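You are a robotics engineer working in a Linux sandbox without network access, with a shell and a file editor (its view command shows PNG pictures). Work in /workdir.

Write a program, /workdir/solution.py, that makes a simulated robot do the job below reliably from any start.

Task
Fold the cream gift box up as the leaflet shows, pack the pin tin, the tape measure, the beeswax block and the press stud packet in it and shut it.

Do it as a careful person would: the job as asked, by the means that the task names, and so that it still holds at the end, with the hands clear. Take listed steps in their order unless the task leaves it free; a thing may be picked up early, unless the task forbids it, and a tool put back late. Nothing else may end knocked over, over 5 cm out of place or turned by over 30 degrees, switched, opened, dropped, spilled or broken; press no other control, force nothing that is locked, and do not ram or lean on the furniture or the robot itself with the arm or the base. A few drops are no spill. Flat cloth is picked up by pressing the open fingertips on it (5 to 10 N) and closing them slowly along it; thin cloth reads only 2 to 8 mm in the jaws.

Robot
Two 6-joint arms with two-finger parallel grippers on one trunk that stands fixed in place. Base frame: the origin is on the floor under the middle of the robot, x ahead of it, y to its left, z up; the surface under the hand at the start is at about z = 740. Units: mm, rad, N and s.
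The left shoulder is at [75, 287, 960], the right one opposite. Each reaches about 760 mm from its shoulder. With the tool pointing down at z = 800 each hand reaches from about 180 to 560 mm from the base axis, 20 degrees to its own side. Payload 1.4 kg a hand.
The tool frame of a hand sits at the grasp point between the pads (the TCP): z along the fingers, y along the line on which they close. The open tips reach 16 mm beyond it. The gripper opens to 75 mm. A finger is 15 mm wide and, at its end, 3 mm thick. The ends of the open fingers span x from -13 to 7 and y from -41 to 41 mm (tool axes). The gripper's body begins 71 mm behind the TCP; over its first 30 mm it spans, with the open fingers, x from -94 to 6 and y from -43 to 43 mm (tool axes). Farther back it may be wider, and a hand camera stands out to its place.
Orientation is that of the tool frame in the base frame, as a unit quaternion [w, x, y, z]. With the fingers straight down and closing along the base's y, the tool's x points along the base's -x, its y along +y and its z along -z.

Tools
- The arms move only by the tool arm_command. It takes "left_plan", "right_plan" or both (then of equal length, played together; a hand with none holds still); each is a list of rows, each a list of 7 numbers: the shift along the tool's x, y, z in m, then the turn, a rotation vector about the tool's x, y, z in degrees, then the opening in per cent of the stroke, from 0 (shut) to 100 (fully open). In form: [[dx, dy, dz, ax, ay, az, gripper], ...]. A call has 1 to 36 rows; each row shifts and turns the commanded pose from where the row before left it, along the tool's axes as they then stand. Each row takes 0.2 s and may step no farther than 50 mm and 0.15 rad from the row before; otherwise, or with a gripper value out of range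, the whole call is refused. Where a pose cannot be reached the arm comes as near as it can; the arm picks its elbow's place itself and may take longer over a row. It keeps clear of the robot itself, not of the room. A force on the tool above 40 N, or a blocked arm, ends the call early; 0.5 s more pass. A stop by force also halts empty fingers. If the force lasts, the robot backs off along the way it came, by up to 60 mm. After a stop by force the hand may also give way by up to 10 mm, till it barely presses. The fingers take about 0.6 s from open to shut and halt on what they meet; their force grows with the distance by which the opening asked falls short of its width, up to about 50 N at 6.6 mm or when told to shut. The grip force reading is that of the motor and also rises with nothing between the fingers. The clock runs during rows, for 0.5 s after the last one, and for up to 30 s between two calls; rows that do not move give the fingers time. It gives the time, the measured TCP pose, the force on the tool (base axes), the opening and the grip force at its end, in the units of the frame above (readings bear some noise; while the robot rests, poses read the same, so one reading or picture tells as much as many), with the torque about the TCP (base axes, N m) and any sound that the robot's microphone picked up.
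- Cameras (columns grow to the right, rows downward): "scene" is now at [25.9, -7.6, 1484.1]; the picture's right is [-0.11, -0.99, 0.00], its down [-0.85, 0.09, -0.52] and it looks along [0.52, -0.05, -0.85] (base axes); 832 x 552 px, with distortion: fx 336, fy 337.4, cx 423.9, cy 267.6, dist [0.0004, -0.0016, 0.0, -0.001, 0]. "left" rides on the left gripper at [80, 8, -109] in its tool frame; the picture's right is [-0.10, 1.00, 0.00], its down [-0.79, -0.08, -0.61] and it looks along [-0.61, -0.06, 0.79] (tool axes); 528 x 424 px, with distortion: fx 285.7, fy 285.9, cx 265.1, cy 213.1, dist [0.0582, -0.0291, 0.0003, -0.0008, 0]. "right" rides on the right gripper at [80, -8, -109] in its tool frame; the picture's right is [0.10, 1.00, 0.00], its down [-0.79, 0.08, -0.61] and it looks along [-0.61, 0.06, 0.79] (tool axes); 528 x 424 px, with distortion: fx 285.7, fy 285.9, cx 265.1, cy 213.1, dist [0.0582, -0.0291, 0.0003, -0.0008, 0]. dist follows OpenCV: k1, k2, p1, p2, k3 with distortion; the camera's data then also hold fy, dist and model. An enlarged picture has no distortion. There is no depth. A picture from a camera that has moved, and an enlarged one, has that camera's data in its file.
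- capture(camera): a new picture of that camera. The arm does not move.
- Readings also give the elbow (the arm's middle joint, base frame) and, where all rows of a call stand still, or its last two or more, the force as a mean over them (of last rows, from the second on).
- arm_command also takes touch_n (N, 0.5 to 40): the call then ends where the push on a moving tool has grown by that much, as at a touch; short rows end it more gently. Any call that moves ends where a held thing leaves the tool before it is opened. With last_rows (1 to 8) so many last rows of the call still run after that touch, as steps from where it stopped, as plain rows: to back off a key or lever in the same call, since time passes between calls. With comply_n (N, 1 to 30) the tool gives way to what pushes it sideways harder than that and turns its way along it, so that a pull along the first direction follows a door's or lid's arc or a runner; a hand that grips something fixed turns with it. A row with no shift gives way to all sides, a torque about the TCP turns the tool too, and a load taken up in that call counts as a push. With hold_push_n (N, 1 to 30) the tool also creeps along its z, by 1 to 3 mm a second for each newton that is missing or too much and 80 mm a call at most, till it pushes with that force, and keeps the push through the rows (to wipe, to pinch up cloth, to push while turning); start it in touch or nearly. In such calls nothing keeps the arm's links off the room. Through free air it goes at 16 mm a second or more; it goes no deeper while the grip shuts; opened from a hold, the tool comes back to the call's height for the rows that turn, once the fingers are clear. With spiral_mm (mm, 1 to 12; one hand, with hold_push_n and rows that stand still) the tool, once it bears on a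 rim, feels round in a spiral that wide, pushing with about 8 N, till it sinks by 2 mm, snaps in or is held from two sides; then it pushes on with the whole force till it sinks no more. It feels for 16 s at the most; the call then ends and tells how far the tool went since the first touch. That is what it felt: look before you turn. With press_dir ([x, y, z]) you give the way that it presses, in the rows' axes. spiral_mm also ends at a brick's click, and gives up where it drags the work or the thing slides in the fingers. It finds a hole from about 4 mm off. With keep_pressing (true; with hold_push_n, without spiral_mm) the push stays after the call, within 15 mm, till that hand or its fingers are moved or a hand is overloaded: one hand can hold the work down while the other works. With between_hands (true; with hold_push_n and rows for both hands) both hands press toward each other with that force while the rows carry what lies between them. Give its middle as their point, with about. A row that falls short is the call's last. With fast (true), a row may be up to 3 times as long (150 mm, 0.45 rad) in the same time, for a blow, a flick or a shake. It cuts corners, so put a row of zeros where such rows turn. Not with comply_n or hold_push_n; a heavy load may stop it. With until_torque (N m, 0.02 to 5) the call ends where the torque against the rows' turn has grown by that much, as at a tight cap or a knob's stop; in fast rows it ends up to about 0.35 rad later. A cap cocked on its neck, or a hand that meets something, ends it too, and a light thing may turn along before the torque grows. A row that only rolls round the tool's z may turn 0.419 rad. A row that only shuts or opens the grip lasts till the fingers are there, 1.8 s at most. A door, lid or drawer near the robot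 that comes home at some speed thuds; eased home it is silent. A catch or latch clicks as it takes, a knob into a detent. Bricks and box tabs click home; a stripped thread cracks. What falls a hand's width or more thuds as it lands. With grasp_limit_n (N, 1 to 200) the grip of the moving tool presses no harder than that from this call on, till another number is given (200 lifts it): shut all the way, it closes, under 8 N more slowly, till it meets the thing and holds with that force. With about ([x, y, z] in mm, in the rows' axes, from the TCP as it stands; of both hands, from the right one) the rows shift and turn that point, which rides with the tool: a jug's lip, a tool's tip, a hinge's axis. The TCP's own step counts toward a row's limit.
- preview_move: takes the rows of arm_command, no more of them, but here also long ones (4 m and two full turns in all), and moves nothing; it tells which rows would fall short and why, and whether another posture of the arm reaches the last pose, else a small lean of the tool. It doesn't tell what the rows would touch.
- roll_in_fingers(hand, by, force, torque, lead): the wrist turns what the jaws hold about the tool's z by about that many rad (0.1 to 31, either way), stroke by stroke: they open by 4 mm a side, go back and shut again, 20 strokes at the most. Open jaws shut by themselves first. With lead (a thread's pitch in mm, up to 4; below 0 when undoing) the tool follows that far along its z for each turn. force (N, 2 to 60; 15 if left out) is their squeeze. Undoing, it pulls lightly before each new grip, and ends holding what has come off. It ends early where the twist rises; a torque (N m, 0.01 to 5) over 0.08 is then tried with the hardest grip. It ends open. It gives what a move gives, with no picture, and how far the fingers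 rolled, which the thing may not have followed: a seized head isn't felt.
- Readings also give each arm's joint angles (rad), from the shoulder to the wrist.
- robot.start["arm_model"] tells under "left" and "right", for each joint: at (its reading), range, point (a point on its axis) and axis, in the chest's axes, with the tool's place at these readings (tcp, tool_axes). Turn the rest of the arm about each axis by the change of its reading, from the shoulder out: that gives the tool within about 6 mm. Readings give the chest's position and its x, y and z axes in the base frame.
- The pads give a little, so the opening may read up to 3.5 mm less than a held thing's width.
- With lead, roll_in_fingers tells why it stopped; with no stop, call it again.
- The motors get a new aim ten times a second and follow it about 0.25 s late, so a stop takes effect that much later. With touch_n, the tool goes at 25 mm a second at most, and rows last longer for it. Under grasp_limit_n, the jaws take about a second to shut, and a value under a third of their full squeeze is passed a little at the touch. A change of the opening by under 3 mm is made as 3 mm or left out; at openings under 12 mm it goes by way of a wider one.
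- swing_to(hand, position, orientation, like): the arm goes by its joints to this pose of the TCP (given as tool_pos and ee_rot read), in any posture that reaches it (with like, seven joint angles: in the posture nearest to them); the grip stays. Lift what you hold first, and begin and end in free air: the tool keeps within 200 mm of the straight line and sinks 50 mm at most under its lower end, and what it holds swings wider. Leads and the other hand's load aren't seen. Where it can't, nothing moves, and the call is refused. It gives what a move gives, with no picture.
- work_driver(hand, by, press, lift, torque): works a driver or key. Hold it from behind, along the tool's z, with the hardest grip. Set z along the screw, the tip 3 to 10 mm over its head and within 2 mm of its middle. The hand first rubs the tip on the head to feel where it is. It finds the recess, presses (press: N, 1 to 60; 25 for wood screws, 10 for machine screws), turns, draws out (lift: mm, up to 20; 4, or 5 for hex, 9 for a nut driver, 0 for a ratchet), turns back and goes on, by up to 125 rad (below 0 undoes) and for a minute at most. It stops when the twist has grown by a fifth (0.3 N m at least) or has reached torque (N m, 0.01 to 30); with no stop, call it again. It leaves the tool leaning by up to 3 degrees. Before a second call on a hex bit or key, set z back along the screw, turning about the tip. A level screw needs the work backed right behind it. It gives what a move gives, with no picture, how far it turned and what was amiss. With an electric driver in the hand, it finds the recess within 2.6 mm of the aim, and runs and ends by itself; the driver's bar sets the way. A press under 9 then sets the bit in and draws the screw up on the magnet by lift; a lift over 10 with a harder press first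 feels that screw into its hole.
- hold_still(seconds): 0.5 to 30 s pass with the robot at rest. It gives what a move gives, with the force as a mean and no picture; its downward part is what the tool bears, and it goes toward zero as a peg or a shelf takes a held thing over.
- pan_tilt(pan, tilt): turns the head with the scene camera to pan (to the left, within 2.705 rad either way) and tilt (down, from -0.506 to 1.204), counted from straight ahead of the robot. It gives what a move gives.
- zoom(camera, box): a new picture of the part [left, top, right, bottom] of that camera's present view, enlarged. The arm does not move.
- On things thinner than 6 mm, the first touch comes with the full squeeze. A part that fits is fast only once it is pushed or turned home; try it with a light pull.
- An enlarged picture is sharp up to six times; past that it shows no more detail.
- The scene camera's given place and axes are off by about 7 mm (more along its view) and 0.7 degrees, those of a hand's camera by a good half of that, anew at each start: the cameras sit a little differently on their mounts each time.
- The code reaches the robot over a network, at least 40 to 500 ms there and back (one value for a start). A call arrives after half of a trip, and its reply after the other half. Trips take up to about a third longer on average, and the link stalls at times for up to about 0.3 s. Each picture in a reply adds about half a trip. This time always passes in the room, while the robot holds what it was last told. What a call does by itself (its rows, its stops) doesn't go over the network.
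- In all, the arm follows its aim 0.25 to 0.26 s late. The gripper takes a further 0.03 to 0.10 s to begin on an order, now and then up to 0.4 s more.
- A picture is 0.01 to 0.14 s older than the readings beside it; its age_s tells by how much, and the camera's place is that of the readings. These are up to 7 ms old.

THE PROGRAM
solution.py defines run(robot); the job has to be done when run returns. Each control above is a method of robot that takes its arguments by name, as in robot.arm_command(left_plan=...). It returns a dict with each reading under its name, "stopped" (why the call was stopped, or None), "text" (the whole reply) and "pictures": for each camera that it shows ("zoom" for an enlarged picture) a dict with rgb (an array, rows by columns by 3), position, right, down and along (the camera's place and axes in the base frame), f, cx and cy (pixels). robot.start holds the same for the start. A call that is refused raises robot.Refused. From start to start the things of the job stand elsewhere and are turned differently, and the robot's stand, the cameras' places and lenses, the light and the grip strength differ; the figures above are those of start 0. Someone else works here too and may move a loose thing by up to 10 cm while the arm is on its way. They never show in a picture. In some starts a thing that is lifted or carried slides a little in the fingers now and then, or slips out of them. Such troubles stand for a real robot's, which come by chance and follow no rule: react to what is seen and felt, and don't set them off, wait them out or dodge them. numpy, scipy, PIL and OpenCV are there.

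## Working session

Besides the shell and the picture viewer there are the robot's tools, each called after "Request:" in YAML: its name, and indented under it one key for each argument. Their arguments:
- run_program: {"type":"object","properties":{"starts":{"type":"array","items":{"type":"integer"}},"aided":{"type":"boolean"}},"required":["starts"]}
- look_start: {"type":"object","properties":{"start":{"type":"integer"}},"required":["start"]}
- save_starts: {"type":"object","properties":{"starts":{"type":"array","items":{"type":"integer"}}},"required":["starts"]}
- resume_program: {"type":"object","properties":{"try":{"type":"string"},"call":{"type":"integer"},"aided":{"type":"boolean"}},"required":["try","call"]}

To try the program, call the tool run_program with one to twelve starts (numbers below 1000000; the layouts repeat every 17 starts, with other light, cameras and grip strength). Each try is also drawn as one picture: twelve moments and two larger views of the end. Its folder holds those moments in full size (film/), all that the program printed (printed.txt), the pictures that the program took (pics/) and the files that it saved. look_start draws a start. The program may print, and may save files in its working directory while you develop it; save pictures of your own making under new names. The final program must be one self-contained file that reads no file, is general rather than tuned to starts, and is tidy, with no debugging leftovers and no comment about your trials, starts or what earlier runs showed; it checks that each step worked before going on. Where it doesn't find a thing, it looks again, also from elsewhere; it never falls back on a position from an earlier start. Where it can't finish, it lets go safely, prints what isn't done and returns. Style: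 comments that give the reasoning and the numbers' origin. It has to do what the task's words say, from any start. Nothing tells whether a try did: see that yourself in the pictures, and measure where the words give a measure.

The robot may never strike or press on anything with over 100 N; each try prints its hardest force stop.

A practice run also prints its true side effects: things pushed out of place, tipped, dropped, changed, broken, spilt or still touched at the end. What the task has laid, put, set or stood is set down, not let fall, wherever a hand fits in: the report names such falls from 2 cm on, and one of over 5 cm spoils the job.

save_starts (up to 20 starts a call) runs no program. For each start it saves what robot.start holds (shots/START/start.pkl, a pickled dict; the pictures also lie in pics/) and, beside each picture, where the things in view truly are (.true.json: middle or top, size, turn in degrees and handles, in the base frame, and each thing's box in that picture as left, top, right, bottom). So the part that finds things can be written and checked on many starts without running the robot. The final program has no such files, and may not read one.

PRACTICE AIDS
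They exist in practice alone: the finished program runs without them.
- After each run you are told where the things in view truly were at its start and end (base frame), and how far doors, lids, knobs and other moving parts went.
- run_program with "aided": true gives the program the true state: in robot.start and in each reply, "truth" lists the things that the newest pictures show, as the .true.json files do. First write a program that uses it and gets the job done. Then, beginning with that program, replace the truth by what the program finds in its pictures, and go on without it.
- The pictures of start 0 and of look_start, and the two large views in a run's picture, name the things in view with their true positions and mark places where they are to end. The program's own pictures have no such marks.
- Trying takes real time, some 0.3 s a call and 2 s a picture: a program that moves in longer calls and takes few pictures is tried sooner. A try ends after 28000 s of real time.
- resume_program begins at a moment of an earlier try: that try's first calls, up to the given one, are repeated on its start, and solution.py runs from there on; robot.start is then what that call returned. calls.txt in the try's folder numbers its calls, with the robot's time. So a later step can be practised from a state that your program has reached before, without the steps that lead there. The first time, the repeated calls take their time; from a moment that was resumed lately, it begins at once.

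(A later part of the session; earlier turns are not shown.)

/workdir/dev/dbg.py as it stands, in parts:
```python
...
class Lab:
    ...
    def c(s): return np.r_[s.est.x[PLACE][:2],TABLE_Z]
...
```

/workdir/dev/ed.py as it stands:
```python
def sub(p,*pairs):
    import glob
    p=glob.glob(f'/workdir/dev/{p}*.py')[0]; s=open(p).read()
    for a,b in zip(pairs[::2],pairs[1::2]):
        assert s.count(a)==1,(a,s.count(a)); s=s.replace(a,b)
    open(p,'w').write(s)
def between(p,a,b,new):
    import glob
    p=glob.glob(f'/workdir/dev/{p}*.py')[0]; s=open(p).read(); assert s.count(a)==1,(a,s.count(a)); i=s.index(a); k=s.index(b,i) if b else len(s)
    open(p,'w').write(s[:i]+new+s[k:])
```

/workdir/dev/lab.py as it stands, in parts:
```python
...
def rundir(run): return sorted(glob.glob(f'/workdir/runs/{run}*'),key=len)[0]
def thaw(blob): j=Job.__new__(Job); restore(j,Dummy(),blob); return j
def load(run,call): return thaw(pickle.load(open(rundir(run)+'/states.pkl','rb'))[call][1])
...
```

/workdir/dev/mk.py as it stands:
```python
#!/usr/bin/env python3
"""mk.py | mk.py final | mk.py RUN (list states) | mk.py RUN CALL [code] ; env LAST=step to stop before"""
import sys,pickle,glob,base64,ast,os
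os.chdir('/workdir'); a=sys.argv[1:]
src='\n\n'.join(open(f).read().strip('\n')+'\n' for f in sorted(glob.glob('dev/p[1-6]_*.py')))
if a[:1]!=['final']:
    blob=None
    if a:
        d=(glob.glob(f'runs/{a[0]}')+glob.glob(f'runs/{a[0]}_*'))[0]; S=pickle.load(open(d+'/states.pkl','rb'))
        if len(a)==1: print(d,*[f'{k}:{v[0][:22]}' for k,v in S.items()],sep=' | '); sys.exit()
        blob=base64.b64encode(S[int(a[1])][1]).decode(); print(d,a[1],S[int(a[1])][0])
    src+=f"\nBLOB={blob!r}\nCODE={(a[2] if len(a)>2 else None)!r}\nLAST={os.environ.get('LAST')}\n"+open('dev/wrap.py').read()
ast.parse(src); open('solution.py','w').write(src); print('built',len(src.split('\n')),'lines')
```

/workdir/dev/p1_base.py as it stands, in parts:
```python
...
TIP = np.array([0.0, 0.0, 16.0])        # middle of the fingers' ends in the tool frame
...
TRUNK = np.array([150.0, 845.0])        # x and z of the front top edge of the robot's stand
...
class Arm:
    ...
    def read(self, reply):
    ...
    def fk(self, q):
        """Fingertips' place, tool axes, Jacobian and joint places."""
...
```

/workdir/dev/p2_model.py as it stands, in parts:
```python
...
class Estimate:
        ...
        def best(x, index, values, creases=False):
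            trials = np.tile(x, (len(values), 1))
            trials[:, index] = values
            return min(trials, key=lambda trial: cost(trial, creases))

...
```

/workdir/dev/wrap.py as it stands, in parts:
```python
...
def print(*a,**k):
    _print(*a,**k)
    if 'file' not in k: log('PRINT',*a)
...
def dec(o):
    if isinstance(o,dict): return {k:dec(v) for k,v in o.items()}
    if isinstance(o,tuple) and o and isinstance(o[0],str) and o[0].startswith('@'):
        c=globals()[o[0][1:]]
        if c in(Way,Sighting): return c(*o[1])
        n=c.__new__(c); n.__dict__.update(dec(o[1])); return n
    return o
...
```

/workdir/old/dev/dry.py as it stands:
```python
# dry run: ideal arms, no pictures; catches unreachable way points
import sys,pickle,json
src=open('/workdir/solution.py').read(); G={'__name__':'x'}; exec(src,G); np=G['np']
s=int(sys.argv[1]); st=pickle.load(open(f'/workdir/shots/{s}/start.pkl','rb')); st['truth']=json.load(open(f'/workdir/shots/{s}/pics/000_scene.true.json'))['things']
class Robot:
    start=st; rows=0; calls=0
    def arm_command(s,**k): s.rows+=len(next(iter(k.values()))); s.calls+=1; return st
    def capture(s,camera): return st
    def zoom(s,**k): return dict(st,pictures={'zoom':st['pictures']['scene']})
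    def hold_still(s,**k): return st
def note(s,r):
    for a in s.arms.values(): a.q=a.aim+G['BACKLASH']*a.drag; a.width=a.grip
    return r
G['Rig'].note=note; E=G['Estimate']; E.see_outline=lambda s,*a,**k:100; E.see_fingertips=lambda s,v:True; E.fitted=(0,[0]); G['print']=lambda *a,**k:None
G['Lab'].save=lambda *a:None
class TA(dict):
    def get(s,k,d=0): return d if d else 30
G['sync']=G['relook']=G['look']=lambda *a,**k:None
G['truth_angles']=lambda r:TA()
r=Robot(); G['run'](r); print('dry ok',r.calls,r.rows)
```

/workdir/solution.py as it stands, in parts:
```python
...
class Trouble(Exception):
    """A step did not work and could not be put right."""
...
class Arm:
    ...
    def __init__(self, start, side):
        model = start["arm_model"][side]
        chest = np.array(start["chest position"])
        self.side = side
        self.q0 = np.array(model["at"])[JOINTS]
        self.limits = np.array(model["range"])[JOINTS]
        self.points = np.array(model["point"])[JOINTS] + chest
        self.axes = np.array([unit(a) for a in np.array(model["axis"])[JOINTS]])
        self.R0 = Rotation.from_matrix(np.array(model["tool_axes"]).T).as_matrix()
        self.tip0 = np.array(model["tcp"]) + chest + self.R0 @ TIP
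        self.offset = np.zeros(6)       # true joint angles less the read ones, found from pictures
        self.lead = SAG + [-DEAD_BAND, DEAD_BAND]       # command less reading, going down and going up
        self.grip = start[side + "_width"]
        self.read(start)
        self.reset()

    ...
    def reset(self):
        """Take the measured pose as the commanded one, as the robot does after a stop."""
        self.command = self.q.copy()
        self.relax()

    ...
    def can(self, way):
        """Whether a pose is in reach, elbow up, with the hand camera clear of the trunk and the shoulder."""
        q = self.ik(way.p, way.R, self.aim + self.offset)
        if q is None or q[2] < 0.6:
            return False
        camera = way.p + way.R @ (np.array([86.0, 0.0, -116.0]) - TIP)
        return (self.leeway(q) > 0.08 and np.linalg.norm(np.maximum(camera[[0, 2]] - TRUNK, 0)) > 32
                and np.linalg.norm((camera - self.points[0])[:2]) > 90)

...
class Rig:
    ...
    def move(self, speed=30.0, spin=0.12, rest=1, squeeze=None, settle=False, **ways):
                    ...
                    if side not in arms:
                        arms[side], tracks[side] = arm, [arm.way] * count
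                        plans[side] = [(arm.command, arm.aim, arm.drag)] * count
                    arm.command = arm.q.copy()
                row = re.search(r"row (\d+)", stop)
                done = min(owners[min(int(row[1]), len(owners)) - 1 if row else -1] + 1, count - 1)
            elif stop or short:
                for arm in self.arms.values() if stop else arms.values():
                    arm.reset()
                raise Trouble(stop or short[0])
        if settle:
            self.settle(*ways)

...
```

```bash
cd /workdir; sed -n 278,328p dev/p5_fold.py; python3 dev/dry.py 380 2>&1 | tail -22; python3 dev/mk.py final; python3 -m pyflakes solution.py; grep -nE "open\(|pickle|truth|TODO|start [0-9]" solution.py; cp solution.py dev/final_b.txt
```

```text
        for _ in range(6):
            self.doubt(["front"], 15)
            self.scoop("left", 0, 192.5)
            faces = {a: self.inner_face(a, a / 10, 25) for a in (15, 25, 35, 45, 55, 65, 72, 80)}
            self.go("left", *[self.front_way(*spot, 50, 60, 1, normal * (0.0225 * a + 0.2))
                              for a, (spot, normal) in faces.items()], speed=8)
            self.go("left", *[self.front_way(*faces[a][0], 50, 60, 1) for a in (72, 55, 35)],
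                    self.front_way(200, 40, 50, 60, 1), self.front_way(200, 110, 45, 60, 1), speed=15)
            self.expect("front", 30, 14)
            self.park("left")
            self.look()
            if self.angle("front") > 22:
                return
        raise Trouble("the front wall does not come up")

    def roll_inner_wall(self):
        """Push the front wall against the side walls, and roll the inner wall over the ears down to the floor."""
        arm, way = self.arms["left"], self.front_way
        self.go("left", way(200, 110, 45, 8, -1))
        self.go("left", way(200, 42, 45, 8, -1), way(185, 42, 45, 8, -1), speed=15, settle=True)
        faces = {a: self.inner_face(a, (a - 35) / 5.3, 30) for a in (35, 45, 57, 69, 80, 88)}
        self.go("left", *[way(*spot + [3, 0], 45, 8, -1, normal * (0.019 * a + 0.17))
                          for a, (spot, normal) in faces.items()], speed=6, rest=2)
        force, angle, goal = 2.0, 10, 10
        for _ in range(26):
            before, goal = goal, min(angle + 14, 135)
            force += 0.02 * (goal - before)
            (v, z), normal = self.inner_face(90, goal, 34)
            lean = np.interp(goal, [10, 90, 135], [45, 15, 0])
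            # The outer finger comes down well outside the front wall, and closes onto it once it is past the top.
            outer = np.interp(goal, [104, 122], [89, 81])
            grip = np.clip((outer - v) / cs(lean)[0], 6, 60) if goal >= 85 else np.interp(goal, [10, 50], [8, 50])
            push = min(force * normal[0], -1.5), force * normal[1]
            self.go("left", way(v + 3 * (goal < 80), z, lean, grip, -1, push), speed=6)
            now = self.where("left", np.array([0, -arm.width / 2, 16]))[1:]
            angle = max(angle, bearing((now[1] - 57.5, 77.8 - now[0])) + 2)
            direction = self.axes @ np.r_[0, normal]
            force = np.clip(force + 0.6 * ((v, z) - now) @ normal / (direction @ arm.give(direction)), 0, 14)
            if angle > 122:
                break
        else:
            raise Trouble("the inner wall does not roll over")
        for z, force in ((28, 7), (18, 8), (10, 8), (5, 8), (5, 12)):
            self.go("left", way(80, z, 0, 25, 1, (-1.5, -force)), speed=5, rest=2)
            if self.where("left")[2] < 8:
                break
        for grip in (20, 16, 12, 8, 4, 0):
            self.go("left", way(80, 5, 0, grip, 1, (-1.5, -2)), speed=5, rest=2)

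    def lock_tabs(self):
        """Pinch the double wall so lightly that the inner layer can slide, and draw it down into the slots."""
Traceback (most recent call last):
  File "/workdir/dev/dry.py", line 26, in <module>
    try: f()
         ~^^
  File "sol", line 1854, in shut_lid
  File "sol", line 1797, in swing_lid
Trouble: the lid does not come over
shut the lid
dry 243 2196
6 scoop rslab=30(cam)@1309
6 lift_wall rtab=4(body)@1349 rslab=20(cam)@1344 rlim=8(j4)@1349
6 push_wall hands=39(body-finger)@1405
7 push_wall hands=36(finger-body)@1405
11 fold_ear hands=46(finger-body)@1479
14 raise_lid hands=27(wrist-finger)@1676 rslab=39(cam)@1674 rlim=6(j4)@1670
15 bend rlim=4(j6)@1727
built 1923 lines
python3.13: No module named pyflakes
```

```bash
cd /workdir; cat > /tmp/c1.py <<'EOF'
exec(open('/workdir/dev/lab.py').read())
for s in (0,1,2,4,5,6,7,8,10,13):
    run=f'076_start{s}'; J=pickle.load(open(rundir(run)+'/joints.pkl','rb')); S=pickle.load(open(rundir(run)+'/states.pkl','rb')); j=thaw(S[max(S)][1]); a=j.arms['right']; best={}
    for r in J:
        if r['side']!='right': continue
        for q in r['rows']:
            o=[]
            for qq in (q,q+a.offset):
                p,R=a.fk(qq)[:2]; c=p+R@(np.array([86.,0,-116])-TIP); o.append(np.linalg.norm(np.maximum(c[[0,2]]-TRUNK,0)))
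            if o[0]<best.get(r['who'],(99,))[0]: best[r['who']]=(round(o[0]),round(o[1]),int(c[0]),int(c[2]))
    print(s,j.goal[0],{k:v for k,v in best.items() if v[0]<50})
EOF
python3 /tmp/c1.py; grep -l "meet the robot" runs/*/printed.txt runs/*/log.txt 2>/dev/null | head -20
```

```text
0 382.0 {'slide_blank': (44, 44, 189, 864), 'scoop': (46, 45, 190, 864), 'lift_wall': (40, 40, 189, 851), 'raise_lid': (46, 45, 193, 854)}
1 382.0 {'scoop': (46, 47, 193, 862), 'lift_wall': (42, 43, 192, 851), 'raise_lid': (49, 44, 193, 854)}
2 376.0 {'drag': (43, 38, 182, 865), 'slide_blank': (27, 25, 162, 866), 'scoop': (49, 44, 190, 862), 'lift_wall': (44, 42, 182, 870), 'bend': (49, 54, 167, 895)}
4 382.0 {'scoop': (43, 38, 184, 862), 'lift_wall': (41, 36, 183, 857), 'bend': (42, 42, 171, 880)}
5 382.0 {'lift_wall': (47, 46, 195, 850), 'raise_lid': (42, 44, 193, 850)}
6 382.0 {'scoop': (49, 43, 189, 863), 'lift_wall': (47, 40, 189, 851), 'raise_lid': (48, 44, 193, 852)}
7 382.0 {'scoop': (42, 44, 192, 856), 'lift_wall': (41, 44, 185, 870)}
8 382.0 {'lift_wall': (44, 41, 191, 850), 'raise_lid': (44, 45, 194, 850)}
10 382.0 {'scoop': (41, 37, 182, 862), 'lift_wall': (45, 39, 186, 859)}
13 382.0 {'scoop': (44, 40, 183, 865), 'lift_wall': (45, 40, 186, 859)}
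runs/005_start1/printed.txt
runs/024_start11/printed.txt
runs/031_start1/printed.txt
runs/037_start1/printed.txt
runs/052_start1/printed.txt
runs/053_start1/printed.txt
runs/054_start1/printed.txt
runs/066_start1/printed.txt
runs/072_start9/printed.txt
runs/077_start1700/printed.txt
runs/077_start1709/printed.txt
runs/077_start1711/printed.txt
runs/077_start1714/printed.txt
runs/077_start1715/printed.txt
runs/077_start1716/printed.txt
runs/066_start1/log.txt
runs/072_start9/log.txt
```

```bash
cd /workdir; cat > /tmp/e.py <<'EOF'
exec(open('/workdir/dev/ed.py').read())
sub('p1','''        self.grip = start[side + "_width"]
''','''        self.berth = 32.0       # of the hand camera's middle from the stand: its half size and a margin
        self.grip = start[side + "_width"]
''','''camera[[0, 2]] - TRUNK, 0)) > 32
''','''camera[[0, 2]] - TRUNK, 0)) > self.berth
''','''                    arm.reset()
                raise Trouble(stop or short[0])
''','''                    arm.reset()
                    arm.berth += 4 * (arm.side in arms and "robot's body" in reply["text"])     # for the next attempt
                raise Trouble(stop or short[0])
''')
EOF
python3 /tmp/e.py; awk 'length>120' dev/p[1-6]_*.py
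sed -i "s/n=c.__new__(c); n.__dict__.update(dec(o\[1\])); return n/n=c.__new__(c); n.berth=32.0; n.__dict__.update(dec(o[1])); return n/" dev/wrap.py
python3 dev/dry.py 380 6 8 2>&1 | tail -5; python3 dev/mk.py final; cp solution.py dev/final_b.txt
```

```text
dry 92 743
6 scoop rslab=30(cam)@1311
6 lift_wall rtab=4(body)@1351 rslab=20(cam)@1346 rlim=8(j4)@1351
6 push_wall hands=39(body-finger)@1407
7 push_wall hands=36(finger-body)@1407
built 1925 lines
```

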